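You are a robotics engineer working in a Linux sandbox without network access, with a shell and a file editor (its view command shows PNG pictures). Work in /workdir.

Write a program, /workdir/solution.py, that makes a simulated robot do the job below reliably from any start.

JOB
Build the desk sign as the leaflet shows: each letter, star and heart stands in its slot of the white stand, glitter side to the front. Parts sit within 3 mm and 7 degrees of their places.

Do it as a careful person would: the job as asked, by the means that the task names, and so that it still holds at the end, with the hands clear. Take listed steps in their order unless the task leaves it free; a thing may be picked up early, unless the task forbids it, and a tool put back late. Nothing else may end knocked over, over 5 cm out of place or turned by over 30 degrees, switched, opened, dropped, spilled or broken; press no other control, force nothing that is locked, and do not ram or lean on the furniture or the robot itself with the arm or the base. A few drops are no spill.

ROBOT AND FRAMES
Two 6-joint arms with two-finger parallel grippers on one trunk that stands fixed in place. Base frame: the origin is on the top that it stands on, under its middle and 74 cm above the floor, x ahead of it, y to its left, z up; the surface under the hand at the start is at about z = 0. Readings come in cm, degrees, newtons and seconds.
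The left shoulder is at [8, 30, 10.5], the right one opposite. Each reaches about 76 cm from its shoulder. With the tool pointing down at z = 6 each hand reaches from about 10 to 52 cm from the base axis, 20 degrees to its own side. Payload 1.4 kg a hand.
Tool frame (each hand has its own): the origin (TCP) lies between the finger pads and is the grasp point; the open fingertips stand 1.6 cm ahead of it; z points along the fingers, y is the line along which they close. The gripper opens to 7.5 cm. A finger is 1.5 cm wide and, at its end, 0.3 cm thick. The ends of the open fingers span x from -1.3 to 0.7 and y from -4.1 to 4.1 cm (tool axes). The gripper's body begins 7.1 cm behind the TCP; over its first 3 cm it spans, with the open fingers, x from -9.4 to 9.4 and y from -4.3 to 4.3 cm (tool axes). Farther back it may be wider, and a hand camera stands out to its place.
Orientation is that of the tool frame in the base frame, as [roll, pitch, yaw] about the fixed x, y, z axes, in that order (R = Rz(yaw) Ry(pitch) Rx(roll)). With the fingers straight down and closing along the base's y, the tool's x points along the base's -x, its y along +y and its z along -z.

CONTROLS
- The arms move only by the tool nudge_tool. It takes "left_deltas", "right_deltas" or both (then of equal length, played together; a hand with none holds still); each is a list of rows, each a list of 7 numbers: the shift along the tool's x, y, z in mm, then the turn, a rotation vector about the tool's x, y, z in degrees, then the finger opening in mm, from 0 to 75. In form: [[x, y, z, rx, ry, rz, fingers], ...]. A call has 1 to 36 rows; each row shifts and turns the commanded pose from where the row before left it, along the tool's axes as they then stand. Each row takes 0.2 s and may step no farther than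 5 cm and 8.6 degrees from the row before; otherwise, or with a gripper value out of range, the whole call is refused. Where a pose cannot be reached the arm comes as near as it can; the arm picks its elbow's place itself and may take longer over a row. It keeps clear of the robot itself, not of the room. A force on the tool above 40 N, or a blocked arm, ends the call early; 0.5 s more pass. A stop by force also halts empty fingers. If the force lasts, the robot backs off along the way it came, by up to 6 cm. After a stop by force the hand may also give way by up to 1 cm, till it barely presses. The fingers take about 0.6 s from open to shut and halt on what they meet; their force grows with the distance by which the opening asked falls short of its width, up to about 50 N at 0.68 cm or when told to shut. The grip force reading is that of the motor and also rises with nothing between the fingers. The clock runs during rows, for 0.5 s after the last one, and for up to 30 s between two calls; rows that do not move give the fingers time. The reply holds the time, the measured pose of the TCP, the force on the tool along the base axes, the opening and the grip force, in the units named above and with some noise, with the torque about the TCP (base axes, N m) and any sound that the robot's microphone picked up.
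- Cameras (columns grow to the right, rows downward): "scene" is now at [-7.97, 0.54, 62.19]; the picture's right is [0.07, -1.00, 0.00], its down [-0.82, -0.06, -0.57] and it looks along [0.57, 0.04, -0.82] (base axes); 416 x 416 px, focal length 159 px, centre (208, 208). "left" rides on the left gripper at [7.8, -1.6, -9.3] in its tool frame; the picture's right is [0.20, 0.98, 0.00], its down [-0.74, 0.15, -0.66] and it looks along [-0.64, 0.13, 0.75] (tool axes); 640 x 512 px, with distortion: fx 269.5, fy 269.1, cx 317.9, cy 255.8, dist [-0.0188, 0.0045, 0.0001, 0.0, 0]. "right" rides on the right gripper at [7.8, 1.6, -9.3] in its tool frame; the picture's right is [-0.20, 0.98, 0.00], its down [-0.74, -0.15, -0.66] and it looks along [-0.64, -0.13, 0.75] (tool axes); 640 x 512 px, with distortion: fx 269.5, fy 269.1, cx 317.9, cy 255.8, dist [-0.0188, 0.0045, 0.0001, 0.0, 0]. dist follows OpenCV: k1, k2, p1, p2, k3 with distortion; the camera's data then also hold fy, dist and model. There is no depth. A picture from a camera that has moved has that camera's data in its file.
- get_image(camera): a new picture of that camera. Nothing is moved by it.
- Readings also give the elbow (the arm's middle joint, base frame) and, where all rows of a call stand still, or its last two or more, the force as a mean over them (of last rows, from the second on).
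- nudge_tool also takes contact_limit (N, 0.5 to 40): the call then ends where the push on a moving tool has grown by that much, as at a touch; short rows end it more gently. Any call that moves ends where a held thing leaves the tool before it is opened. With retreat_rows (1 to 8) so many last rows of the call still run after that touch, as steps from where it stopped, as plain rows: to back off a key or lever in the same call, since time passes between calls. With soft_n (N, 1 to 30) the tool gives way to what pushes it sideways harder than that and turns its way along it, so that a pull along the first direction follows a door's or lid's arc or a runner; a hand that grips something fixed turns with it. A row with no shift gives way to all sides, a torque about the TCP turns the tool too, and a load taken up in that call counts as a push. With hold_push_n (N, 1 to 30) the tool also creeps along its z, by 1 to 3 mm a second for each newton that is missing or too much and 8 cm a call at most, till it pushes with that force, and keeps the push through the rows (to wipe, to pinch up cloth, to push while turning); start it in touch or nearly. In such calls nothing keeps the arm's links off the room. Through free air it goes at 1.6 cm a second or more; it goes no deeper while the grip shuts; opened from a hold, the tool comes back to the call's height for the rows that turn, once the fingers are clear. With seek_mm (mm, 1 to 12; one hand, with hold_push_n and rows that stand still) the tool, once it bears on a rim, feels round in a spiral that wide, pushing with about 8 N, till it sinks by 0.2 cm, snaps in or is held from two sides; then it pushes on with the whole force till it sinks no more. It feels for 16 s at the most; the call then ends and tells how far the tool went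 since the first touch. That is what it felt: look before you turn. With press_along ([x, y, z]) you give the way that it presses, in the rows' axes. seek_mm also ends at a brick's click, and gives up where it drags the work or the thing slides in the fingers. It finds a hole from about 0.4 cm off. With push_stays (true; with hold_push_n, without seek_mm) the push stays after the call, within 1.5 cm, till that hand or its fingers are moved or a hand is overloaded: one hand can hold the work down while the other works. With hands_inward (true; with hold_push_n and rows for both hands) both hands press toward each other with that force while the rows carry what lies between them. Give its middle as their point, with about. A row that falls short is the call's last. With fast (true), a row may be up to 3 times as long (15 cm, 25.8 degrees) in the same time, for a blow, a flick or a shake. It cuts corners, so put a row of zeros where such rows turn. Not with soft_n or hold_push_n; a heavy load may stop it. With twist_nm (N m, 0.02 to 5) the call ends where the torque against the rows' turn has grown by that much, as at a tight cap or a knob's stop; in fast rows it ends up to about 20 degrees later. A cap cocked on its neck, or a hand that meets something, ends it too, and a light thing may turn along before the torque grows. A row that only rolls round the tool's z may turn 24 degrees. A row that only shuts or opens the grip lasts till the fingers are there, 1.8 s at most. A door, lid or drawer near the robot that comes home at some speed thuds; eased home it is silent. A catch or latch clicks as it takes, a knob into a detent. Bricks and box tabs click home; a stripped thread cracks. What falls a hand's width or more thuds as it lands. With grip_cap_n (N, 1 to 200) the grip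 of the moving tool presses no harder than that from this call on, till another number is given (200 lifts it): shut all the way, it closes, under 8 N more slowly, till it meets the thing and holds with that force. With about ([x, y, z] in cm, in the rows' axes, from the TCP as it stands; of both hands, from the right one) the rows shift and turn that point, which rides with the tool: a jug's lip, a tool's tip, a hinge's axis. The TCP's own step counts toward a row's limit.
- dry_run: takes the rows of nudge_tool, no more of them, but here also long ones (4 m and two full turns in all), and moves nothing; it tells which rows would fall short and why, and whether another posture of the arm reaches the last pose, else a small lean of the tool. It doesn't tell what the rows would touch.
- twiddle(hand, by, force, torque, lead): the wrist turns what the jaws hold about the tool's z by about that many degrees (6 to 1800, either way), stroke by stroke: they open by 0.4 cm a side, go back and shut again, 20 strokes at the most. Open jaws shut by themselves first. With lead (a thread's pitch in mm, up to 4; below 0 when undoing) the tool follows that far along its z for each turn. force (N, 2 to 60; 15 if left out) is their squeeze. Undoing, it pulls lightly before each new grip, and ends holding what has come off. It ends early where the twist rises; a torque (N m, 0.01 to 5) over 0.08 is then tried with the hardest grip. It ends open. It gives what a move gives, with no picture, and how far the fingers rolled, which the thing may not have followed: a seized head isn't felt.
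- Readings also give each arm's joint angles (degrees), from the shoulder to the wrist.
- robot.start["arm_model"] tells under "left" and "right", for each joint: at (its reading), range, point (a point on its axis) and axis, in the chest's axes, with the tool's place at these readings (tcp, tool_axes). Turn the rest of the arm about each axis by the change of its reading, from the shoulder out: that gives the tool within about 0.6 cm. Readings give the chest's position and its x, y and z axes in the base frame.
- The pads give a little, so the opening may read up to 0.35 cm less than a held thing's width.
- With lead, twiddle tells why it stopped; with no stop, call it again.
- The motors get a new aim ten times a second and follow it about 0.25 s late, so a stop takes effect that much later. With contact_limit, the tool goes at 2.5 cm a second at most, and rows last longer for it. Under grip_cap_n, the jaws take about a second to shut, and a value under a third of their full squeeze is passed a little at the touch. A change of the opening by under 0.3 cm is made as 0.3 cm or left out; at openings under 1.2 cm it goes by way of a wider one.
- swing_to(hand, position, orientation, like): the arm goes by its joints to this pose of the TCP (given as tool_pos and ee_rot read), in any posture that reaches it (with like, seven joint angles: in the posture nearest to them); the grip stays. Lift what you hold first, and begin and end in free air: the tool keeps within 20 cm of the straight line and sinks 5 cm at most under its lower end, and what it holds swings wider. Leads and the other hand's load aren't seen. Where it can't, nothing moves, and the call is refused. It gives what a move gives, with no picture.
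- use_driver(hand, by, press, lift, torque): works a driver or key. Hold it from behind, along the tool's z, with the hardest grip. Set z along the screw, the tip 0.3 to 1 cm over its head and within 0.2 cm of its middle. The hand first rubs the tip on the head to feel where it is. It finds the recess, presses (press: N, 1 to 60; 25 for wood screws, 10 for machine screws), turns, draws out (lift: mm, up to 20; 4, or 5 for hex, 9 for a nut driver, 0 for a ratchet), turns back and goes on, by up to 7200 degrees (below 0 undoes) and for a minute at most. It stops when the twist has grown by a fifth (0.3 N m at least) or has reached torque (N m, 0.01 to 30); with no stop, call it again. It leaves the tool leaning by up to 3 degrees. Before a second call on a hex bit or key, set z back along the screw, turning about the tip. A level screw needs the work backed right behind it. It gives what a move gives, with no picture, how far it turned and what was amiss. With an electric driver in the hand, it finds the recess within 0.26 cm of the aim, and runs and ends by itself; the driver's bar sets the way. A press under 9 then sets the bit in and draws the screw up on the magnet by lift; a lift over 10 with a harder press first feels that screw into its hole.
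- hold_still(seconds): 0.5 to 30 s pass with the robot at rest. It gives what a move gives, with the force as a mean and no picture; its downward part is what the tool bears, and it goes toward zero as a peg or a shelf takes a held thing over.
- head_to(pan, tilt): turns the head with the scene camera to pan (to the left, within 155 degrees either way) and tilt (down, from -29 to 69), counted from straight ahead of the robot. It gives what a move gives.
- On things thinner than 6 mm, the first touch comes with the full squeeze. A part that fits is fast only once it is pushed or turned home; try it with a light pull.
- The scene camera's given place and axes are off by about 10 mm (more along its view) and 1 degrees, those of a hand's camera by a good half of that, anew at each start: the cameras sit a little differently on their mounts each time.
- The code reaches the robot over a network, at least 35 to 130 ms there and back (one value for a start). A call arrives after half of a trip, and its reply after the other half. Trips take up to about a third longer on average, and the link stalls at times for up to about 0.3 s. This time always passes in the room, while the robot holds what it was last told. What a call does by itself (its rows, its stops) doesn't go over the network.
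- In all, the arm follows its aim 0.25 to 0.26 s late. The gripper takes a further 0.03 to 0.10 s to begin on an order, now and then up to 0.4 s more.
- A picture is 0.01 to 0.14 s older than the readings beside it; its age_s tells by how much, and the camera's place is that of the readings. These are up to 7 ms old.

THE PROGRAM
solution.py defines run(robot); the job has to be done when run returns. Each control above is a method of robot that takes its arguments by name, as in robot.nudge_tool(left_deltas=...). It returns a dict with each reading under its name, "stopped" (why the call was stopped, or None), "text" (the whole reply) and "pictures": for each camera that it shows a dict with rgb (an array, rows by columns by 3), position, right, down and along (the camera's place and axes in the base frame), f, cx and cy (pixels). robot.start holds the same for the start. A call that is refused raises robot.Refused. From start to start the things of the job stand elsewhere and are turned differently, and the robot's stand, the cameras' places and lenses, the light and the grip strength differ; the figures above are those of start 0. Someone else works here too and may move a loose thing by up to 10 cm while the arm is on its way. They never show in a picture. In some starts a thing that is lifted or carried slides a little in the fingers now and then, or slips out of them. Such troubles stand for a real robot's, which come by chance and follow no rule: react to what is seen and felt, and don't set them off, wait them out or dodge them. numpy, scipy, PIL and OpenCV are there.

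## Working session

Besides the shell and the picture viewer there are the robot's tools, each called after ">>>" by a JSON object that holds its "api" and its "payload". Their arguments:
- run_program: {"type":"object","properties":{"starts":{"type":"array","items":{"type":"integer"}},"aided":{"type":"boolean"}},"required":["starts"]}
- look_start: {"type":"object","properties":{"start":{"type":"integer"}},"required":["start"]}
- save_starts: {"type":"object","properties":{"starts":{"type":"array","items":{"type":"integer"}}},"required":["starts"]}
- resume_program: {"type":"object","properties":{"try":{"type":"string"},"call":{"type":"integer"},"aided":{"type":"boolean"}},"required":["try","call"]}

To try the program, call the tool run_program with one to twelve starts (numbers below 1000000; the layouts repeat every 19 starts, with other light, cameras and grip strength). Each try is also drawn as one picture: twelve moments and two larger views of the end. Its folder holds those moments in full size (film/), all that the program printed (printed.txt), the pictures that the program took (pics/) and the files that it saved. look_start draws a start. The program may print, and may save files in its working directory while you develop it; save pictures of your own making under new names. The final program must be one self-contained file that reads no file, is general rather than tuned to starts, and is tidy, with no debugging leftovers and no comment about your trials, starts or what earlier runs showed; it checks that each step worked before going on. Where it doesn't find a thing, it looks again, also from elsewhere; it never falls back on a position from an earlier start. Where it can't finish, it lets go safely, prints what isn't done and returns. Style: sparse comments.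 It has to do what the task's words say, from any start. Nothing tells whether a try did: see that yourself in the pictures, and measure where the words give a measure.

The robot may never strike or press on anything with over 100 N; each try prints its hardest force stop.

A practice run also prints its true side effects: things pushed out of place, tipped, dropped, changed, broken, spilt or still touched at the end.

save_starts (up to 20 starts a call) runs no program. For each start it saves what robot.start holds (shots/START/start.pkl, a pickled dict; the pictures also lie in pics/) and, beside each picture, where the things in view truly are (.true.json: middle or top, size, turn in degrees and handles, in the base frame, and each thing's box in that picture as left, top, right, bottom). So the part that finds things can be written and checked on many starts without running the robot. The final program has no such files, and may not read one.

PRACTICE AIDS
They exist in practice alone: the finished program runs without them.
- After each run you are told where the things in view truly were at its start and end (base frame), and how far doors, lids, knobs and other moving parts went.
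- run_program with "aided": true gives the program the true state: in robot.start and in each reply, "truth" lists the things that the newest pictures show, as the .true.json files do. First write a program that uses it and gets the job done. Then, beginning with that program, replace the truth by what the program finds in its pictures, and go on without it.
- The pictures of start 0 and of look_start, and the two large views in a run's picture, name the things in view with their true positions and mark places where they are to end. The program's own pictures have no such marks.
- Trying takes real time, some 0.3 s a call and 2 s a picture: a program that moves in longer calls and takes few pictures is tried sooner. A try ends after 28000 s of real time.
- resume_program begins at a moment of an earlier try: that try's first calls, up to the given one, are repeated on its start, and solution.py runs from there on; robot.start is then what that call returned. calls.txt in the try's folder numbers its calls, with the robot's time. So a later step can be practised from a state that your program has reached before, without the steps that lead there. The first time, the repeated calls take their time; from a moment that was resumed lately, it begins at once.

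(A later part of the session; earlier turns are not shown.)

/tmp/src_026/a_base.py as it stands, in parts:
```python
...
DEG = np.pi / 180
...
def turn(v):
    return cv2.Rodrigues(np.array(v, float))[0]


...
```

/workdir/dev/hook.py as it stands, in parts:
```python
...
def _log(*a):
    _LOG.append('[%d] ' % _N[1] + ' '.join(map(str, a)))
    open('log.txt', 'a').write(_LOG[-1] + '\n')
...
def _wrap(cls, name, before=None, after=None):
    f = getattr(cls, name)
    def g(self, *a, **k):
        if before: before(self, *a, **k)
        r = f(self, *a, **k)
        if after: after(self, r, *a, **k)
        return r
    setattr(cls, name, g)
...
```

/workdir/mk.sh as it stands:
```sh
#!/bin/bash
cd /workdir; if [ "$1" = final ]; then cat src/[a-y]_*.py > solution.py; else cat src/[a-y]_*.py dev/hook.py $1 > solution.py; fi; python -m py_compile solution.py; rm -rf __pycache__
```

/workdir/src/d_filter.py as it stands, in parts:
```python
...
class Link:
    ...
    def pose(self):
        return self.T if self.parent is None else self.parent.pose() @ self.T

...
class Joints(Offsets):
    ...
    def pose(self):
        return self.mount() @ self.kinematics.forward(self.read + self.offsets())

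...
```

```bash
cd /workdir; cat dev/x7.py; cat dev/x5.py; sed -n 1,200p dev/mock.py | head -120
```

```text
_RNG = []
def _corrupt(j, r, p, h, *a):
    if not _RNG: _RNG.append(np.random.default_rng(int(abs(h.robot.start['left_tool_pos'][0]) * 100 + abs(h.robot.start['right_tool_pos'][1]) * 1000)))
    g = _RNG[0]; p._true = p.T
    if g.uniform() < .5:
        v = g.uniform(-1, 1, 6) * spread((.3, 0, .3), (0, 14, 0)) * g.uniform(.3, 1)
        p.T = pose(PAD) @ step(v) @ pose(-PAD) @ p.T
        h.unsure = g.uniform() < .5
        _log('CORRUPT', _sd(step_of(inv(p._true) @ p.T)), h.unsure)
_wrap(Job, 'pick', None, _corrupt)
_wrap(Job, 'inspect', None, lambda j, r, h: hasattr(h.part, '_true') and _log('  INSPECTED', _sd(step_of(inv(h.part._true) @ h.part.T))))

_ARM = {}
_RNG = []
def _after_pick(j, r, p, h, *a):
    if not _RNG: _RNG.append(np.random.default_rng(int(abs(h.robot.start['left_tool_pos'][0]) * 100 + abs(h.robot.start['right_tool_pos'][1]) * 1000)))
    if p not in _ARM and _RNG[0].uniform() < _P: _ARM['hand'] = h.name
    _ARM[p] = 1
_P = .4
_wrap(Job, 'pick', None, _after_pick)
def _nudge(s, **k):
    rows = k.get(_ARM.get('hand', '') + '_deltas')
    if rows and len(rows) >= 8:
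        i = int(_RNG[0].uniform(.2, 1) * (len(rows) - 5)); _ARM.pop('hand')
        for r in rows[i:i + 4]: r[6] = 17.0
        _log('FORCED DROP')
    return _Robot.__getattr__(s, 'nudge_tool')(**k)
_Robot.nudge_tool = _nudge
def _loose_truth(w, view):
    things = getattr(view, 'truth', None)
    if not things: return
    things = things['things'] if isinstance(things, dict) else things
    for p in w.parts.values():
        if p.spot is None and p.parent is None and np.any(p.T[:3, 3]):
            key = {'red star': 'star', 'blue star': 'star', 'heart': 'heart'}.get(p.name, p.name.lower() + ' letter')
            cand = [o for o in things if o['name'].endswith(' ' + key) and (o['tilt'] > 4 or key != 'star')]
            txt = cand and str([cand[0][k] for k in ('centre', 'tilt', 'yaw', 'foot_top_z')])
            if cand and txt != _ARM.get('txt'): _ARM['txt'] = txt; _log('  TRUE', p.name, txt)
_wrap(World, 'see', None, lambda w, v, *a: _loose_truth(w, v))
import sys,os,json,copy
from lib import *
class Mock:
    class Refused(Exception): pass
    def __init__(s,st,seed=0):
        s.start=pickle.load(open(f'/workdir/shots/{st}/start.pkl','rb'));tr=json.load(open(f'/workdir/shots/{st}/pics/000_scene.true.json'))['things']
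        s.rng=np.random.default_rng(seed);P=lambda o:planar(*o['centre'][:2],.8,o['yaw']*DEG);s.calls=0;s.events=[];s.worst=9
        bd=[P(o) for o in tr if o['name']=='work board'][0]
        s.T={'board':bd,'stand':[P(o) for o in tr if o['name']=='sign stand'][0],'h0':bd@pose((-29.5,-5.5,0)),'h1':bd@pose((29.5,-5.5,0))}
        s.solid={'board':make_board(),'stand':make_stand(),'h0':make_holder(),'h1':make_holder(),**{n:make_part(n,{"red star":RED,"heart":RED,"blue star":BLUE}.get(n,GOLD)) for n in SIGN}}
        s.spots=[('stand',pose((x,y,z-1.2))) for x,y,z in STAND_SLOTS]+[(h,pose((x,y,z-1.2))) for h in('h0','h1') for x,y,z in HOLDER_SLOTS]
        s.on={};s.hold={h:None for h in HANDS};s.mid={};s.pts={n:fill_part(n,.2) for n in SIGN};s.fates=[];s.fate=s.last=None
        for n,(h,T) in zip(['E','blue star','U','A','T','S','V','heart','red star','O'],s.spots[10:]): s.on[n]=h;s.T[n]=T@ABOUT_FACE if n in'TUS' else T
        s.k={h:Kinematics(s.start,h) for h in HANDS};s.cmd={h:read_pose(s.start,h) for h in HANDS};s.q={h:s.k[h].solve(s.cmd[h])[0] for h in HANDS}
        s.M={h:inv(s.cmd[h])@View(s.start['pictures'][h]).read for h in HANDS};s.w={h:7.5 for h in HANDS}
        s.off={h:s.rng.normal(size=6)*Joints.STEADY*.7 for h in HANDS};s.g={h:Gripper(h) for h in HANDS}
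        for c in('left','right','scene'): s.start['pictures'][c]=s.get_image(c)['pictures'][c]
    def pose(s,n):
        if n in HANDS: return s.k[n].forward(s.q[n]+s.off[n])
        return s.pose(s.on[n])@s.T[n] if s.on.get(n) else s.T[n]
    def attach(s,n,to,T=None):
        T=s.pose(n) if T is None else T;s.on[n]=to;s.T[n]=inv(s.pose(to))@T if to else T
    def get_image(s,camera):
        p=dict(s.start['pictures'][camera]);p.pop('dist',None);h,w=p['rgb'].shape[:2]
        if camera in HANDS:
            R=s.k[camera].forward(s.q[camera])@s.M[camera];C=s.pose(camera)@s.M[camera];p.update(position=R[:3,3],right=R[:3,0],down=R[:3,1],along=R[:3,2],fy=p['f'],dist=[0,0,0,0,0])
        else: C=View(p).read
        v=View(dict(p,rgb=np.zeros((h*2,w*2,3)),f=p['f']*2,fy=p['f']*2,cx=p['cx']*2,cy=p['cy']*2))
        im=COLOURS[v.draw([(b,inv(C)@s.pose(n)) for n,b in s.solid.items()])[0]]
        for a in HANDS: block(v,[apply(inv(C)@s.pose(a),P) for P in s.g[a].pieces(s.w[a])],0)
        im[v.blocked>0]=35;p['rgb']=np.clip(cv2.resize(im,(w,h),interpolation=cv2.INTER_AREA)+s.rng.normal(size=(h,w,3))*2,0,255).astype(np.uint8)
        return {'pictures':{camera:p},'stopped':None,'text':''}
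    def held(s,h): return s.hold[h]
    def fingers(s,h):
        S=s.g[h].spheres(round(s.w[h],1));return apply(s.pose(h),S[S[:,3]==0,:3])
    def collide(s,h):
        P=s.fingers(h)
        if s.hold[h]: P=np.vstack([P,apply(s.pose(s.hold[h]),s.pts[s.hold[h]][::40])[apply(s.pose(s.hold[h]),s.pts[s.hold[h]][::40])[:,2]>99]])
        d=[('table',P[:,2].min())]
        for n,c,hf in(('board',(0,0,-.4),(41,17,.4)),('stand',(0,2.45,3.1),(16,2.45,3.1)),('stand',(0,-2.45,1.1),(16,2.45,1.1)),('h0',(0,0,.85),(9.5,6.5,.85)),('h1',(0,0,.85),(9.5,6.5,.85))):
            d.append((n,(np.abs(apply(inv(s.T[n]),P)-c)-hf).max(1).min()))
        o=HANDS[1-HANDS.index(h)];d.append(('hand',sphere_gap(moved_spheres(s.pose(h),s.g[h].spheres(round(s.w[h],1))),moved_spheres(s.pose(o),s.g[o].spheres(round(s.w[o],1))))-.5))
        for n in SIGN:
            if n!=s.hold[h] and np.linalg.norm(s.pose(n)[:3,3]-s.pose(h)[:3,3])<15: d.append((n,np.sqrt(((P[:,None]-apply(s.pose(n),s.pts[n][::3]))**2).sum(2).min())-.22))
        n,v=min(d,key=lambda x:x[1])
        if v<-.1 and s.last!=(s.calls,n): s.last=(s.calls,n);print('   MOCK touch',s.calls,h,n,round(v,2))
    def nudge_tool(s,left_deltas=None,right_deltas=None,**k):
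        s.calls+=1;stopped=None
        for h,rows in zip(HANDS,(left_deltas,right_deltas)):
            if rows is None: continue
            if not 1<=len(rows)<=36 or any(np.linalg.norm(r[:3])>50 or np.linalg.norm(r[3:6])>8.6 or not 0<=r[6]<=75 for r in rows): raise s.Refused('rows')
            for r in rows:
                s.cmd[h]=s.cmd[h]@step(np.array(r[:6])*Hand.ROW);q,sp=s.k[h].solve(s.cmd[h])
                if sp<-1*DEG: print('   MOCK unreachable',s.calls,(q/DEG).round())
                f=Hand.FRICTION*(1+.25*s.rng.normal(size=6));s.q[h]=np.clip(s.q[h],q-f,q+f);n=s.hold[h];w=r[6]/10;o=HANDS[1-HANDS.index(h)]
                if n and w>s.w[h]+.2:
                    s.hold[h]=None
                    if s.hold[o]==n: s.attach(n,o);s.centre(n,o)
                    else: s.drop(n)
                    n=None
                if not n and w<s.w[h]:
                    for m in SIGN:
                        T=inv(s.pose(h))@s.pose(m);P=apply(T,s.pts[m]);P=P[(P[:,2]<1.6)&(P[:,2]>-4)&(P[:,0]<.8)&(P[:,0]>-.5-.85*(1.6-P[:,2]))&(np.abs(P[:,1])<s.w[h]/2)]
                        if len(P)>5 and np.ptp(P[:,1])+.1>w:
                            s.hold[h]=n=m;s.w[h]=1.1 if abs(T[1,1])>.95 else np.ptp(P[:,1])+.15;s.mid[h]=(P[:,1].min()+P[:,1].max())/2
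                            if s.hold[o]!=m: s.attach(m,h);s.centre(m,h)
                            s.fate=s.fates.pop(0) if s.fates else None;s.travel=s.rng.uniform(3,40);break
                if not n: s.w[h]=w
                s.collide(h)
                if n and s.fate and s.hold[o]!=n:
                    s.travel-=np.linalg.norm(r[:3])/10
                    if s.travel<0:
                        fate,s.fate=s.fate,None
                        if fate=='slip':
                            g=inv(s.pose(h));s.T[n]=pose(g[:3,:3]@(0,0,-s.rng.uniform(.3,1))*(1,0,1))@step((0,0,0,0,s.rng.normal()*.1,0))@s.T[n];print('   MOCK slip',n,s.calls)
                        else:
                            s.hold[h]=None;s.w[h]=0;s.fall(n,fate);stopped='the held thing left the tool';s.cmd[h]=s.k[h].forward(s.q[h]);break
        r={'stopped':stopped,'text':''}
        for h in HANDS:
            T=s.k[h].forward(s.q[h]);r.update({h+'_tool_pos':T[:3,3].round(2),h+'_ee_rot':Rotation.from_matrix(T[:3,:3]).as_euler('xyz',degrees=True).round(1),h+'_width':s.w[h],h+'_wrist_force':[0,0,0],h+'_joint angles':[0]*7})
        return r
    def dry_run(s,**k): return {'text':''}
    def swing_to(s,hand,**k): return s.nudge_tool()
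    def centre(s,m,h):
        T=s.T[m]
        if abs(T[1,1])>.95: T[:3,:3]=turn(np.cross(T[:3,1],(0,np.sign(T[1,1]),0)))@T[:3,:3];T[1,3]=0
        else: T[1,3]-=s.mid[h]
    def fall(s,n,how):
        from scipy.spatial import ConvexHull
        at=s.pose(n)[:3,3];rng=s.rng;P=s.pts[n]
        while True:
            if how=='flat': R=turn((rng.choice([-1,1])*np.pi/2,0,0))
            else:
                H=ConvexHull(P[:,[0,2]]);L=np.linalg.norm(np.diff(H.points[H.simplices],axis=1)[:,0],axis=1)**3;e=H.equations[rng.choice(len(L),p=L/L.sum())];R=turn((0,-np.arctan2(-e[0],-e[1]),0))
            T=pose(at+np.r_[rng.normal(size=2)*9,0],turn((0,0,rng.uniform(0,7)))@R);Q=apply(T,P)
            out=lambda m,hf:(np.abs(apply(inv(s.T[m]),Q)[:,:2])-hf).max(1)
            b=out('board',(41,17))
            if b.min()*b.max()<0 or min(out('stand',(16,4.9)).min(),out('h0',(9.5,6.5)).min(),out('h1',(9.5,6.5)).min())<.1 or not 8<T[0,3]<50: continue
            T[2,3]+=(.8 if b.max()<0 else 0)+.11-Q[:,2].min();s.attach(n,None,T);print('   MOCK drop',n,how,s.calls,apply(T,P.mean(0)),T[2,:3]);return
    def drop(s,n):
        for h,T in s.spots:
            for F in(np.eye(4),ABOUT_FACE):
                e=step_of(inv(s.pose(h)@T@F)@s.pose(n))
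                if np.abs(e[:2]).max()<.3 and e[2]<1 and np.abs(e[3:]).max()<.15: s.on[n]=h;s.T[n]=T@F;print('   MOCK',n,'seated',e[:3]*10);return
        print('   MOCK',n,'released off slot');s.attach(n,None)
    def report(s):
        print('MOCK result',[n for i,n in enumerate(SIGN) if not(s.on[n]=='stand' and np.allclose(s.T[n],s.spots[i][1]))] or 'all done',s.calls)
if __name__=='__main__':
    os.makedirs('/tmp/mock'+sys.argv[1]+'',exist_ok=True);os.chdir('/tmp/mock'+sys.argv[1]+'');os.system('rm -f /tmp/mock'+sys.argv[1]+'/*');G={}
    exec(compile(open('/workdir/solution.py').read(),'/workdir/solution.py','exec'),G)
    m=Mock(int(sys.argv[1]),int(sys.argv[1]));m.fates=[None if f=='-' else f for f in sys.argv[2:]];G['run'](m);m.report()
```

```bash
cd /workdir; cat > dev/x9.py <<'E'

_K = collections.Counter(); _RNG = []
def _rng(j):
    s = j.world.robot.start
    if not _RNG: _RNG.append(np.random.default_rng(int(abs(s['left_tool_pos'][0]) * 100 + abs(s['right_tool_pos'][1]) * 1000)))
    return _RNG[0]
def _bump(j, link, cm, deg):
    g = _rng(j); a = g.uniform(0, 7)
    link.T = pose((cm * np.cos(a), cm * np.sin(a), 0)) @ link.T @ pose(R=turn((0, 0, g.uniform(-1, 1) * deg * DEG)))
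    _log('BUMP', getattr(link, 'name', 'foot'), cm, a)
def _picked(j, r, p, h, *a):
    _K['pick'] += 1
    if _K['pick'] == 2: _bump(j, h.joints.parent, 4.5, 0)
    if _K['pick'] == 8: _bump(j, j.world.stand, 6, 12)
def _picking(j, p, h, *a):
    _K['pre'] += 1
    if _K['pre'] == 5: _bump(j, p.spot.thing, 6, 15)
    if _K['pre'] == 12: _bump(j, h.joints.parent, 4.5, 0)
_wrap(Job, 'pick', _picking, _picked)
E
./mk.sh dev/x9.py
```

```text
(no output)
```

>>> {"api": "run_program", "payload": {"starts": [139,128,134], "aided": true}}

```text
start 139: the program ran to its end; ended at 3524 s after 2260 calls; force stops 0; side effects: none; picture: runs/027_start139/film.png
truly, at the start (base frame, cm): sign stand middle [30.2, 8.8, 3.9], turned 44.0 degrees; standing star middle [24.0, -16.7, 4.1], turned -90.0 degrees; standing v letter middle [33.0, -20.3, 4.0], turned -90.0 degrees; standing o letter middle [24.0, -23.9, 4.2], turned -90.0 degrees; standing t letter middle [24.0, 35.1, 4.0], turned 90.0 degrees; standing e letter middle [33.0, 45.5, 4.0], turned -90.0 degrees; standing star middle [33.0, 38.7, 4.1], turned -90.0 degrees; standing u letter middle [33.0, 31.9, 4.1], turned 90.0 degrees; standing s letter middle [33.0, -13.5, 4.1], turned 90.0 degrees; standing heart middle [33.0, -27.1, 3.9], turned -90.0 degrees; letter holder middle [28.5, 38.7, 1.7], turned -90.0 degrees; letter holder middle [28.5, -20.3, 1.7], turned -90.0 degrees; work board middle [34.0, 9.2, 0.4], turned -90.0 degrees; sign leaflet middle [62.6, 11.1, 13.3], turned -91.0 degrees
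truly, at the end (base frame, cm): sign stand middle [32.9, 13.8, 3.9], turned 157.0 degrees; standing star middle [43.9, 6.6, 8.6], turned 157.0 degrees; standing v letter middle [39.1, 8.5, 8.5], turned 157.0 degrees; standing o letter middle [34.3, 10.5, 8.7], turned 157.0 degrees; standing t letter middle [22.2, 4.5, 1.4], turned -174.0 degrees; standing e letter middle [24.8, 14.6, 8.5], turned 157.0 degrees; standing u letter middle [41.1, 13.2, 4.6], turned 157.0 degrees; standing s letter middle [36.3, 15.2, 4.6], turned 157.0 degrees; standing a letter middle [31.5, 17.2, 4.6], turned 157.0 degrees; standing heart middle [26.7, 19.2, 4.4], turned 157.0 degrees; letter holder middle [28.6, 38.7, 1.7], turned -90.0 degrees; letter holder middle [28.8, -20.3, 1.7], turned -89.0 degrees; work board middle [34.0, 9.2, 0.4], turned -90.0 degrees; sign leaflet middle [62.6, 11.1, 13.3], turned -91.0 degrees
[79] Looking again: the board isn't where it was.
[178] Looking again: the holder isn't where it was.
[305] Looking again: the stand isn't where it was.
[416] Looking again: the left hand was stopped: it fell short.
[461] Looking again: the board isn't where it was.
[544] Looking again: the blue star isn't in its slot.
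[609] Looking again: the left hand was stopped: it fell short.
[674] Looking again: the right hand didn't get to the blue star.
[704] Looking again: the blue star wasn't gripped.
[782] Looking again: the right hand didn't get to the blue star.
[862] Looking again: the blue star wasn't gripped.
[925] Looking again: the blue star wasn't gripped.
[989] Looking again: the blue star wasn't gripped.
[1072] Looking again: the blue star wasn't gripped.
[1157] Looking again: the blue star wasn't gripped.
[1235] Looking again: the right hand didn't get to the blue star.
[1268] Looking again: no free path for the right hand.
[1335] Looking again: no free path for the right hand.
[1404] Looking again: no free path for the right hand.
[1473] Looking again: no free path for the right hand.
[1552] Looking again: the right hand didn't get to the blue star.
[1632] Looking again: the right hand didn't get to the blue star.
[1711] Looking again: the right hand didn't get to the blue star.
[1790] Looking again: the right hand didn't get to the blue star.
[1869] Looking again: the right hand didn't get to the blue star.
[1948] Looking again: the right hand didn't get to the blue star.
[2027] Looking again: the right hand didn't get to the blue star.
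[2106] Looking again: the right hand didn't get to the blue star.
[2182] Looking again: the right hand didn't get to the blue star.
[2251] Looking again: no free path for the right hand.
[2260] Not done: blue star.
[2260] real 4234 cpu 710 {'survey': 30, 'pick': 14, 'land': 32, 'inspect': 27, 'confirm': 3, 'recover': 2, 'gather': 2, 'pass': 23}

start 128: the program ran to its end; ended at 4096 s after 2774 calls; force stops 0; side effects: none; picture: runs/027_start128/film.png
truly, at the start (base frame, cm): sign stand middle [27.0, 9.2, 3.9], turned -90.0 degrees; standing star middle [24.0, -16.7, 4.1], turned -90.0 degrees; standing v letter middle [33.0, -20.3, 4.0], turned -90.0 degrees; standing o letter middle [24.0, -23.9, 4.2], turned -90.0 degrees; standing t letter middle [24.0, 35.1, 4.0], turned 90.0 degrees; standing e letter middle [33.0, 45.5, 4.0], turned -90.0 degrees; standing star middle [33.0, 38.7, 4.1], turned -90.0 degrees; standing u letter middle [33.0, 31.9, 4.1], turned 90.0 degrees; standing s letter middle [33.0, -13.5, 4.1], turned 90.0 degrees; standing heart middle [33.0, -27.1, 3.9], turned -90.0 degrees; letter holder middle [28.5, 38.7, 1.7], turned -90.0 degrees; letter holder middle [28.5, -20.3, 1.7], turned -90.0 degrees; work board middle [34.0, 9.2, 0.4], turned -90.0 degrees; sign leaflet middle [62.5, 9.2, 13.3], turned -90.0 degrees
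truly, at the end (base frame, cm): sign stand middle [27.0, 9.2, 3.9], turned -90.0 degrees; standing star middle [29.4, 22.2, 8.6], turned -90.0 degrees; standing v letter middle [29.5, 17.0, 8.5], turned -90.0 degrees; standing o letter middle [18.9, -16.1, 2.8], turned 173.0 degrees; standing t letter middle [29.4, 6.7, 8.5], turned -90.0 degrees; standing e letter middle [29.4, 1.4, 8.5], turned -90.0 degrees; standing star middle [29.4, -3.8, 8.6], turned -90.0 degrees; standing u letter middle [24.4, 17.0, 4.6], turned -90.0 degrees; standing s letter middle [24.4, 11.9, 4.6], turned -90.0 degrees; standing a letter middle [24.3, 6.6, 4.6], turned -90.0 degrees; standing heart middle [24.4, 1.4, 4.4], turned -90.0 degrees; letter holder middle [28.7, 38.7, 1.7], turned -89.0 degrees; letter holder middle [28.7, -20.3, 1.7], turned -89.0 degrees; work board middle [34.0, 9.2, 0.4], turned -90.0 degrees; sign leaflet middle [62.5, 9.2, 13.3], turned -90.0 degrees
[2031] Looking again: the holder isn't where it was.
[2209] Looking again: the stand isn't where it was.
[2239] Looking again: the board isn't where it was.
[2267] Looking again: the board isn't where it was.
[2295] Looking again: the board isn't where it was.
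[2323] Looking again: the board isn't where it was.
[2354] Looking again: the board isn't where it was.
[2524] Looking again: the board isn't where it was.
[2556] Looking again: the board isn't where it was.
[2588] Looking again: the board isn't where it was.
[2620] Looking again: the board isn't where it was.
[2652] Looking again: the board isn't where it was.
[2774] Not done: O.
[2774] real 5973 cpu 905 {'survey': 19, 'pick': 15, 'land': 82, 'inspect': 39, 'confirm': 3}

start 134: the program ran to its end; ended at 958 s after 576 calls; force stops 1, the hardest at 40 N; side effects: none; picture: runs/027_start134/film.png
truly, at the start (base frame, cm): sign stand middle [30.8, 13.9, 3.8], turned -34.0 degrees; standing star middle [29.0, -11.7, 4.1], turned -90.0 degrees; standing v letter middle [38.0, -15.3, 4.0], turned -90.0 degrees; standing o letter middle [29.0, -18.9, 4.2], turned -90.0 degrees; standing t letter middle [29.0, 40.1, 4.0], turned 90.0 degrees; standing e letter middle [38.0, 50.5, 4.0], turned -90.0 degrees; standing star middle [38.0, 43.7, 4.1], turned -90.0 degrees; standing u letter middle [38.0, 36.9, 4.1], turned 90.0 degrees; standing s letter middle [38.0, -8.5, 4.1], turned 90.0 degrees; standing a letter middle [29.0, 47.3, 4.1], turned -90.0 degrees; standing heart middle [38.0, -22.1, 3.9], turned -90.0 degrees; letter holder middle [33.5, 43.7, 1.7], turned -90.0 degrees; letter holder middle [33.5, -15.3, 1.7], turned -90.0 degrees; work board middle [39.0, 14.2, 0.4], turned -90.0 degrees
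truly, at the end (base frame, cm): sign stand middle [30.8, 13.9, 3.8], turned -34.0 degrees; standing star middle [21.4, 23.2, 8.4], turned -34.0 degrees; standing v letter middle [25.7, 20.3, 8.4], turned -34.0 degrees; standing o letter middle [30.0, 17.4, 8.6], turned -34.0 degrees; standing t letter middle [34.3, 14.4, 8.5], turned -34.0 degrees; standing e letter middle [38.6, 11.5, 8.5], turned -34.0 degrees; standing star middle [42.9, 8.6, 8.6], turned -34.0 degrees; standing u letter middle [22.8, 16.0, 4.4], turned -34.0 degrees; standing s letter middle [27.1, 13.1, 4.5], turned -34.0 degrees; standing a letter middle [31.4, 10.2, 4.5], turned -34.0 degrees; standing heart middle [35.7, 7.2, 4.4], turned -34.0 degrees; letter holder middle [33.4, 43.7, 1.7], turned -90.0 degrees; letter holder middle [33.5, -15.3, 1.7], turned -90.0 degrees; work board middle [39.0, 14.2, 0.4], turned -90.0 degrees; sign leaflet middle [67.5, 14.2, 13.3], turned -90.0 degrees
[82] Looking again: the board isn't where it was.
[116] Looking again: the left hand was stopped: stopped in row 1 (left hand): the force on the tool passed its limit at 40 N (the readings are from after the stop); the commanded pose is now the measured one.
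[189] Looking again: the holder isn't where it was.
[303] Looking again: the stand isn't where it was.
[410] Looking again: the board isn't where it was.
[576] The sign is built.
[576] real 1096 cpu 109 {'survey': 6, 'pick': 17, 'land': 32, 'inspect': 2, 'confirm': 2}
```

```bash
cd /workdir; grep -v 'foot\|settled' runs/027_start139/log.txt | awk -F'[][]' '$2>=60 && $2<=720' | grep -v ' v[0-9]\+ .*scene' | cut -c1-150 | grep -n 'PRINT\|BUMP\|PICK\|PLACE\|seated\|!!\|find stand\|CONFIRM\|RECOVER\|examin\|GATHER\|PASS\|reply' | head -90
```

```text
2:[63]   seated [ 0.4  -0.2  -0.36 -0.19 -0.12  0.6 ]
3:[63] PICK O right 0 15 from 14 t=113
10:[76] PLACE O 2 0
12:[79] PRINT Looking again: the board isn't where it was.
16:[87]   find stand True [30.46  9.13] 44
23:[98] PLACE O 2 0
28:[114]   seated [ 0.26 -0.27 -0.28 -0.15  0.23  0.01]
29:[114] PICK T left 0 15 from 19 t=221
36:[129] PLACE T 3 0
41:[144]   seated [-0.03  0.04 -0.17  0.06 -0.    0.1 ]
42:[144] PICK E left 1 5 from 15 t=267
49:[157] PLACE E 4 0
54:[173]   seated [-0.27 -0.   -0.26 -0.    0.04 -0.58]
55:[173] BUMP holder 6 0.7102001971235193
56:[173] PICK red star right 1 15 from 13 t=320
58:[178] PRINT Looking again: the holder isn't where it was.
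63:[185]   find stand True [30.53  9.26] 44
66:[188] PICK red star left 0 20 from 13 t=346
73:[203] PLACE red star 19 1
80:[230]   seated [ 0.31  0.08  0.01  0.08 -0.06 -0.07]
81:[230] PICK red star left 1 15 from 19 t=437
88:[244] PLACE red star 0 0
93:[259]   seated [-0.2  -0.12 -0.29 -0.13 -0.03 -0.01]
94:[259] PICK blue star left 0 15 from 16 t=486
101:[272] PLACE blue star 5 0
106:[289]   seated [ 0.03  0.07 -0.17  0.03 -0.06  0.69]
107:[289] PICK U left 1 15 from 17 t=540
114:[302] BUMP stand 6 1.0583719477313642
115:[302] PLACE U 6 0
117:[305] PRINT Looking again: the stand isn't where it was.
120:[310]   find stand True [30.57  9.27] 45
122:[313]   find stand True [30.52  9.26] 44
124:[318]   find stand True [30.47  9.27] 44
131:[331] PLACE U 6 0
136:[346]   seated [-0.29 -0.23 -0.18 -0.32 -0.02  0.96]
137:[346] PICK S right 0 15 from 10 t=658
144:[361] PLACE S 7 0
150:[383]   seated [ 0.01 -0.12 -0.22 -0.07  0.23  0.41]
151:[383] PICK A left 1 15 from 18 t=744
158:[398] PLACE A 8 0
162:[411]     !! None [ 0.03 -2.3  -2.22  3.05  0.22  0.29] []
164:[413]     !! None [ 0.05  4.39  2.76 -4.33 -1.42  0.86] []
165:[416]     !! it fell short [-0.01  1.99  1.98  0.78 -8.06  2.13] []
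166:[416] PRINT Looking again: the left hand was stopped: it fell short.
168:[417]     !! None [-0.06  1.96  2.02  0.75 -8.07  2.08] []
169:[418]     !! None [ 0.01  2.89  3.88 -0.18 -8.95  1.42] []
171:[421]   find stand True [32.9 14.3] 158
176:[424]   find stand False [52.25 14.5 ] -75
178:[427]   find stand True [32.99 14.31] 158
184:[437] PLACE A 8 0
189:[453]   seated [-0.1   0.07 -0.2  -0.16  0.06 -0.52]
190:[453] PICK heart right 0 15 from 12 t=936
192:[458] CONFIRM heart
194:[461] PRINT Looking again: the board isn't where it was.
201:[467]   find stand False [51.5 14.5] -78
203:[470]   find stand True [32.91 14.23] 158
204:[470] PICK heart right 0 10 from 12 t=978
211:[483] PLACE heart 13 1
216:[499]   seated [ 0.03 -0.23 -0.55 -0.    0.18  0.16]
217:[499] PICK heart left 1 20 from 13 t=1030
224:[514] PLACE heart 9 0
228:[526]     !! None [ 0.17 -1.3  -2.44  3.38  0.27  0.16] []
230:[530]   seated [-0.1  -0.2  -0.11 -0.21 -0.18 -0.03]
232:[530] CONFIRM O
234:[535] CONFIRM blue star
238:[544] PRINT Looking again: the blue star isn't in its slot.
241:[547] RECOVER blue star [19.9  16.89  8.23]
242:[548]   examine [23.    6.78  2.02]
249:[564]   examined False False
250:[564]   examine [19.9  16.89  2.  ]
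251:[564]   examined False False
254:[570]   examine [15.96 17.93  1.08]
256:[573]   examined False False
258:[576]   examine [12.82 40.74  1.02]
264:[592]   examined True (array([12.67, 41.46,  0.51]), array([-0.  , -1.  ,  0.03]), None)
265:[597] GATHER blue star left at [ 0.   -1.05  2.01] way [-0.    0.91 -0.42] w 3.6 5.6 t=1175
269:[607]     !! it fell short [ 0.09  0.02 -0.01  0.08  0.05 -0.01] []
270:[609] PRINT Looking again: the left hand was stopped: it fell short.
273:[613] RECOVER blue star [12.67 41.46  0.52]
274:[614]   examine [22.29  6.35  1.74]
282:[637]   examined True (array([23.51,  7.13,  1.24]), array([-0.27,  0.96, -0.02]), None)
283:[642] GATHER blue star left at [-1.    0.96  2.86] way [ 0.64 -0.77 -0.  ] w 5.7 6.9 t=1235
294:[658] PASS blue star left t=1259
300:[674] PRINT Looking again: the right hand didn't get to the blue star.
307:[682] PASS blue star left t=1320
314:[704] PRINT Looking again: the blue star wasn't gripped.
```

View /workdir/runs/027_start139/film.png

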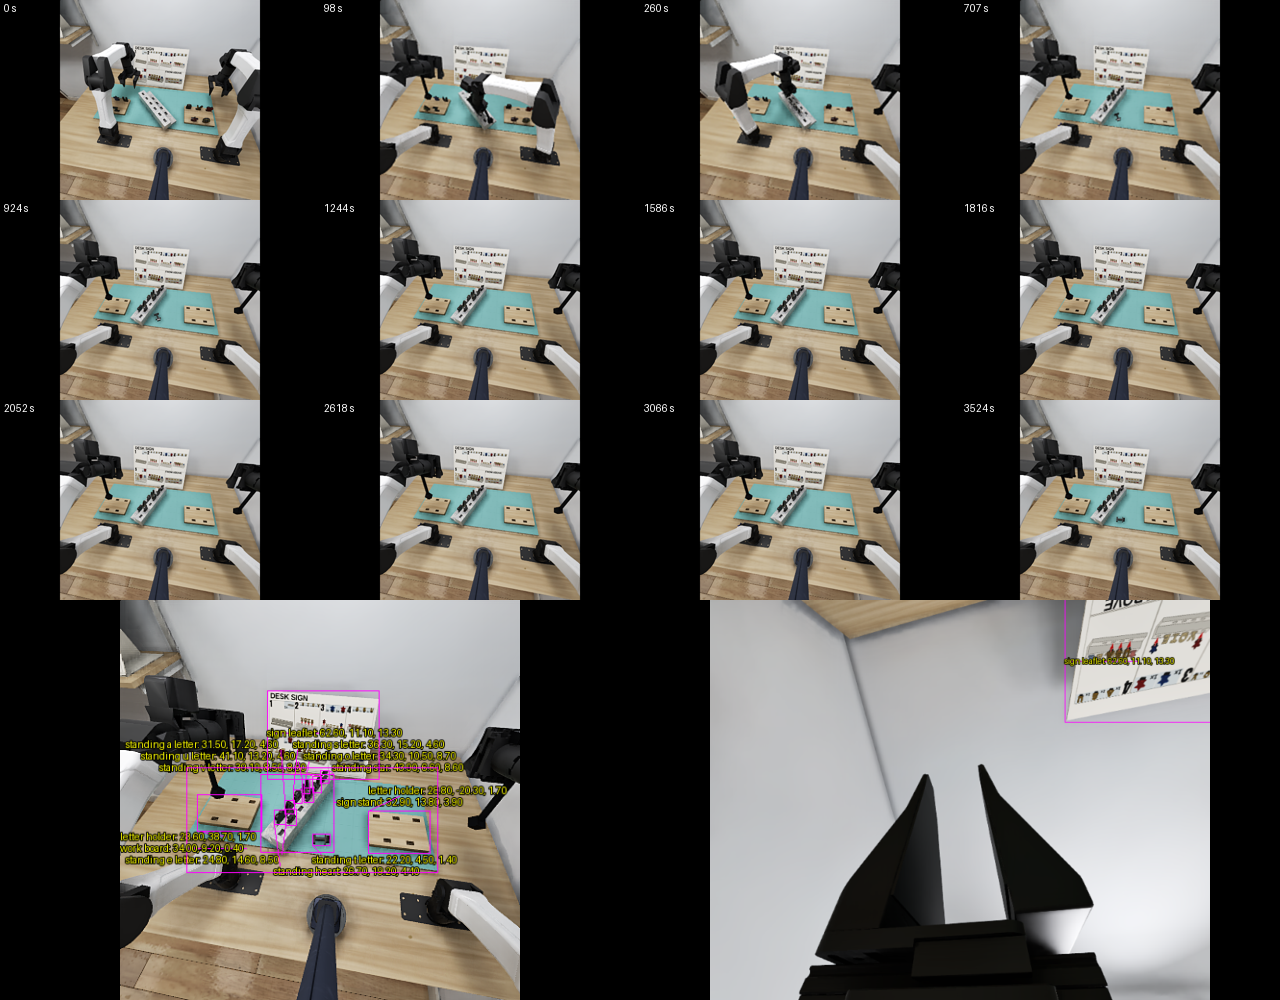

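```bash
cd /workdir; awk -F'[][]' '$2>=383 && $2<=421' runs/027_start139/log.txt | cut -c1-230; awk -F'[][]' '$2>=514 && $2<=530' runs/027_start139/log.txt | cut -c1-200; sed -n '405,420p' runs/027_start139/calls.txt | cut -c1-200
```

```text
[383]   v108 right sta:33/0.88 hol:119/0.99 boa:10/1.00 !V:51/0.20 
[383]   seated [ 0.01 -0.12 -0.22 -0.07  0.23  0.41]
[383] PICK A left 1 15 from 18 t=744
[388]   v109 left hol:82/0.95 boa:13/1.00 
[391]   v110 left hol:80/0.83 boa:9/1.00 
[392]   settled
[394]   v111 left hol:90/0.75 boa:7/1.00 
[395]   closed 1.15 [-1.61  0.33  0.48 -0.17 -0.18 -0.12]
[396]   v112 left hol:85/0.71 boa:7/1.00 A:14/0.86 | grip d [0.22 0.16 0.11 0.13] sd [0.42 0.27 0.53] 
[398]   v113 left hol:90/0.81 boa:7/1.00 A:11/0.58 | grip d [ 0.01 -0.    0.05  0.02] sd [0.55 0.35 0.68]  true [ 1.42  0.65 -3.63] tilt 4/0
[398] PLACE A 8 0
[402]   v114 left sta:69/0.89 hol:83/1.00 boa:19/1.00 A:16/0.41 | grip d [-0.01  0.   -0.   -0.  ] sd [0.57 0.36 0.69]  true [ 1.53 -0.68 -5.2 ] tilt 5/5
[405]   v115 left sta:54/0.91 hol:91/0.99 boa:14/0.93 A:13/0.50 | grip d [-0.  0. -0.  0.] sd [0.58 0.37 0.71]  true [ 1.25 -0.92 -5.47] tilt 4/0
[406]     foot [ 0.2  -0.98 18.84 -0.38 -0.04 -0.04] cmd-read [-1.02  0.8  -5.15] F [1.1, 0.9, 0.8] w 1.15
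[406]   settled
[407]   v116 left sta:47/0.85 hol:87/1.00 boa:9/1.00 A:10/0.44 | grip d [-0.  0. -0.  0.] sd [0.6  0.39 0.73]  true [ 1.32 -0.36 -5.53] tilt 5/0
[408]     foot [ 0.27  0.12 16.38 -0.04 -0.28 -0.11] cmd-read [-1.09  0.78 -4.63] F [0.5, -0.1, 1.3] w 1.15
[408]   settled
[409]     foot [-0.46 -0.31  6.72 -0.23 -0.19 -0.05] cmd-read [-0.8   1.48 -7.41] F [0.3, -0.6, 2.8] w 1.15
[410]     foot [-0.26 -0.34  5.99 -0.32 -0.29 -0.12] cmd-read [ -0.91   1.38 -15.45] F [1.6, 0.1, 9.7] w 1.15
[411]     foot [-0.19 -0.36  5.19 -0.79 -0.4  -0.09] cmd-read [ -0.72   1.19 -22.76] F [0.3, -0.1, 12.9] w 1.15
[411]     !! None [ 0.03 -2.3  -2.22  3.05  0.22  0.29] []
[412]     foot [-0.28  0.83  6.05 -0.21 -0.39 -0.06] cmd-read [-0.11  0.7  -1.72] F [-2.8, 1.0, 0.0] w 1.15
[412] INSPECT True
[413]     !! None [ 0.05  4.39  2.76 -4.33 -1.42  0.86] []
[416]     !! it fell short [-0.01  1.99  1.98  0.78 -8.06  2.13] []
[416] PRINT Looking again: the left hand was stopped: it fell short.
[416] SURVEY [False, False, False]
[417]     !! None [-0.06  1.96  2.02  0.75 -8.07  2.08] []
[418]     !! None [ 0.01  2.89  3.88 -0.18 -8.95  1.42] []
[421]   v117 scene hol:157/1.00 hol:110/0.99 boa:52/0.94 !sta:101/0.16 !red:26/0.00 !V:28/0.00 !T:12/0.23 !E:18/0.05 !U:59/0.00 !S:47/0.00 | grip d [-0.02  0.03 -0.02  0.04] sd [0.84 0.49 1.08]  true [-92.57 274.6  -84.33] tilt 48
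[421]   find board True [34.21  9.71] -90
[421]   v117 scene hol:157/1.00 hol:105/1.00 boa:52/0.94 !sta:92/0.19 !red:28/0.00 !V:23/0.04 !T:12/0.31 !E:20/0.05 !U:61/0.00 !S:43/0.00 | grip d [-0.01  0.02 -0.01  0.02] sd [0.82 0.49 1.06]  true [-92.8  274.77 -84.67] tilt 48/
[421]   v117 scene hol:155/1.00 hol:107/1.00 boa:52/0.94 !sta:107/0.16 !red:27/0.00 !V:24/0.00 !T:17/0.33 !E:24/0.12 !U:62/0.00 !S:42/0.00 | grip d [-0. -0.  0.  0.] sd [0.82 0.49 1.06]  true [-92.94 275.03 -84.79] tilt 48/45
[421]   v117 scene hol:155/1.00 hol:107/1.00 boa:53/0.95 | grip d [-0. -0.  0.  0.] sd [0.82 0.49 1.06]  true [-92.8  274.77 -84.67] tilt 48/45
[421]   v117 scene hol:155/1.00 hol:107/1.00 boa:51/0.97 !sta:141/0.27 !red:56/0.25 !O:45/0.26 !U:23/0.02 | grip d [-0. -0.  0.  0.] sd [0.82 0.49 1.06]  true [  5.6  367.88  15.26] tilt 48/44
[421]   v117 scene sta:120/0.93 hol:155/1.00 hol:107/1.00 boa:49/1.00 !T:52/0.40 !blu:49/0.29 | grip d [-0. -0.  0.  0.] sd [0.82 0.49 1.06]  true [ 2.99  2.46 -3.34] tilt 48/44
[421]   find stand True [32.9 14.3] 158
[514]   v144 left hol:136/0.94 boa:14/1.00 hea:8/0.77 | grip d [0.01 0.   0.   0.  ] sd [0.62 0.42 0.8 ]  true [-1.55 -2.58  0.99] tilt 0/0
[514] PLACE heart 9 0
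[517]   v145 left sta:70/0.79 hol:78/1.00 hol:84/1.00 boa:21/1.00 hea:11/0.49 !T:29/0.09 !blu:22/0.03 | grip d [-0.   -0.   -0.01  0.  ] sd [0.63 0.43 0.82]  true [-0.94  0.76 -3.55] tilt 1/0
[520]   v146 left sta:34/0.87 hol:38/1.00 hol:63/0.98 boa:15/1.00 hea:12/0.68 !T:15/0.16 !blu:41/0.07 | grip d [-0.   -0.   -0.   -0.01] sd [0.64 0.45 0.83]  true [-0.64  0.75 -3.37] tilt 1/0
[521]     foot [-0.37 -0.55 17.21 -0.2   0.01 -0.04] cmd-read [-0.49  0.16 -3.12] F [0.3, -0.4, 0.7] w 1.15
[521]   settled
[522]   v147 left sta:29/0.79 hol:25/0.98 hol:55/0.98 boa:10/1.00 hea:8/0.77 !T:19/0.17 !blu:46/0.00 | grip d [-0.01 -0.   -0.    0.01] sd [0.65 0.46 0.84]  true [-1.26  0.86 -3.79] tilt 1/0
[523]     foot [-0.04  0.33 17.32  0.03 -0.13  0.21] cmd-read [-0.49  0.48 -3.36] F [0.7, 0.5, 0.6] w 1.15
[523]   settled
[524]     foot [ 0.2   0.15  4.34  0.03 -0.13  0.2 ] cmd-read [-0.31  0.26 -3.64] F [1.0, -0.3, 0.5] w 1.15
[525]     foot [ 0.16  0.16  3.56 -0.07 -0.14  0.24] cmd-read [-0.33  0.31 -9.22] F [-1.3, 0.3, 9.2] w 1.15
[526]     foot [0.15 0.06 3.03 0.01 0.16 0.3 ] cmd-read [ -0.26   0.11 -14.24] F [-2.6, 1.8, 13.6] w 1.15
[526]     !! None [ 0.17 -1.3  -2.44  3.38  0.27  0.16] []
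[530]   v148 left sta:25/0.69 hol:37/1.00 hol:68/0.99 boa:16/1.00 !blu:35/0.09 
[530]   seated [-0.1  -0.2  -0.11 -0.21 -0.18 -0.03]
[530] AUDIT
[530] CONFIRM O
405 673.8 s get_image
406 676.8 s nudge_tool
407 676.9 s get_image
408 680.1 s nudge_tool
409 682.6 s nudge_tool
410 684.4 s nudge_tool
411 686.0 s nudge_tool
412 688.4 s nudge_tool
413 692.2 s nudge_tool
414 692.3 s dry_run
415 697.7 s nudge_tool
416 698.5 s swing_to
417 699.9 s nudge_tool
418 702.7 s nudge_tool
419 702.8 s dry_run
420 706.9 s nudge_tool
```

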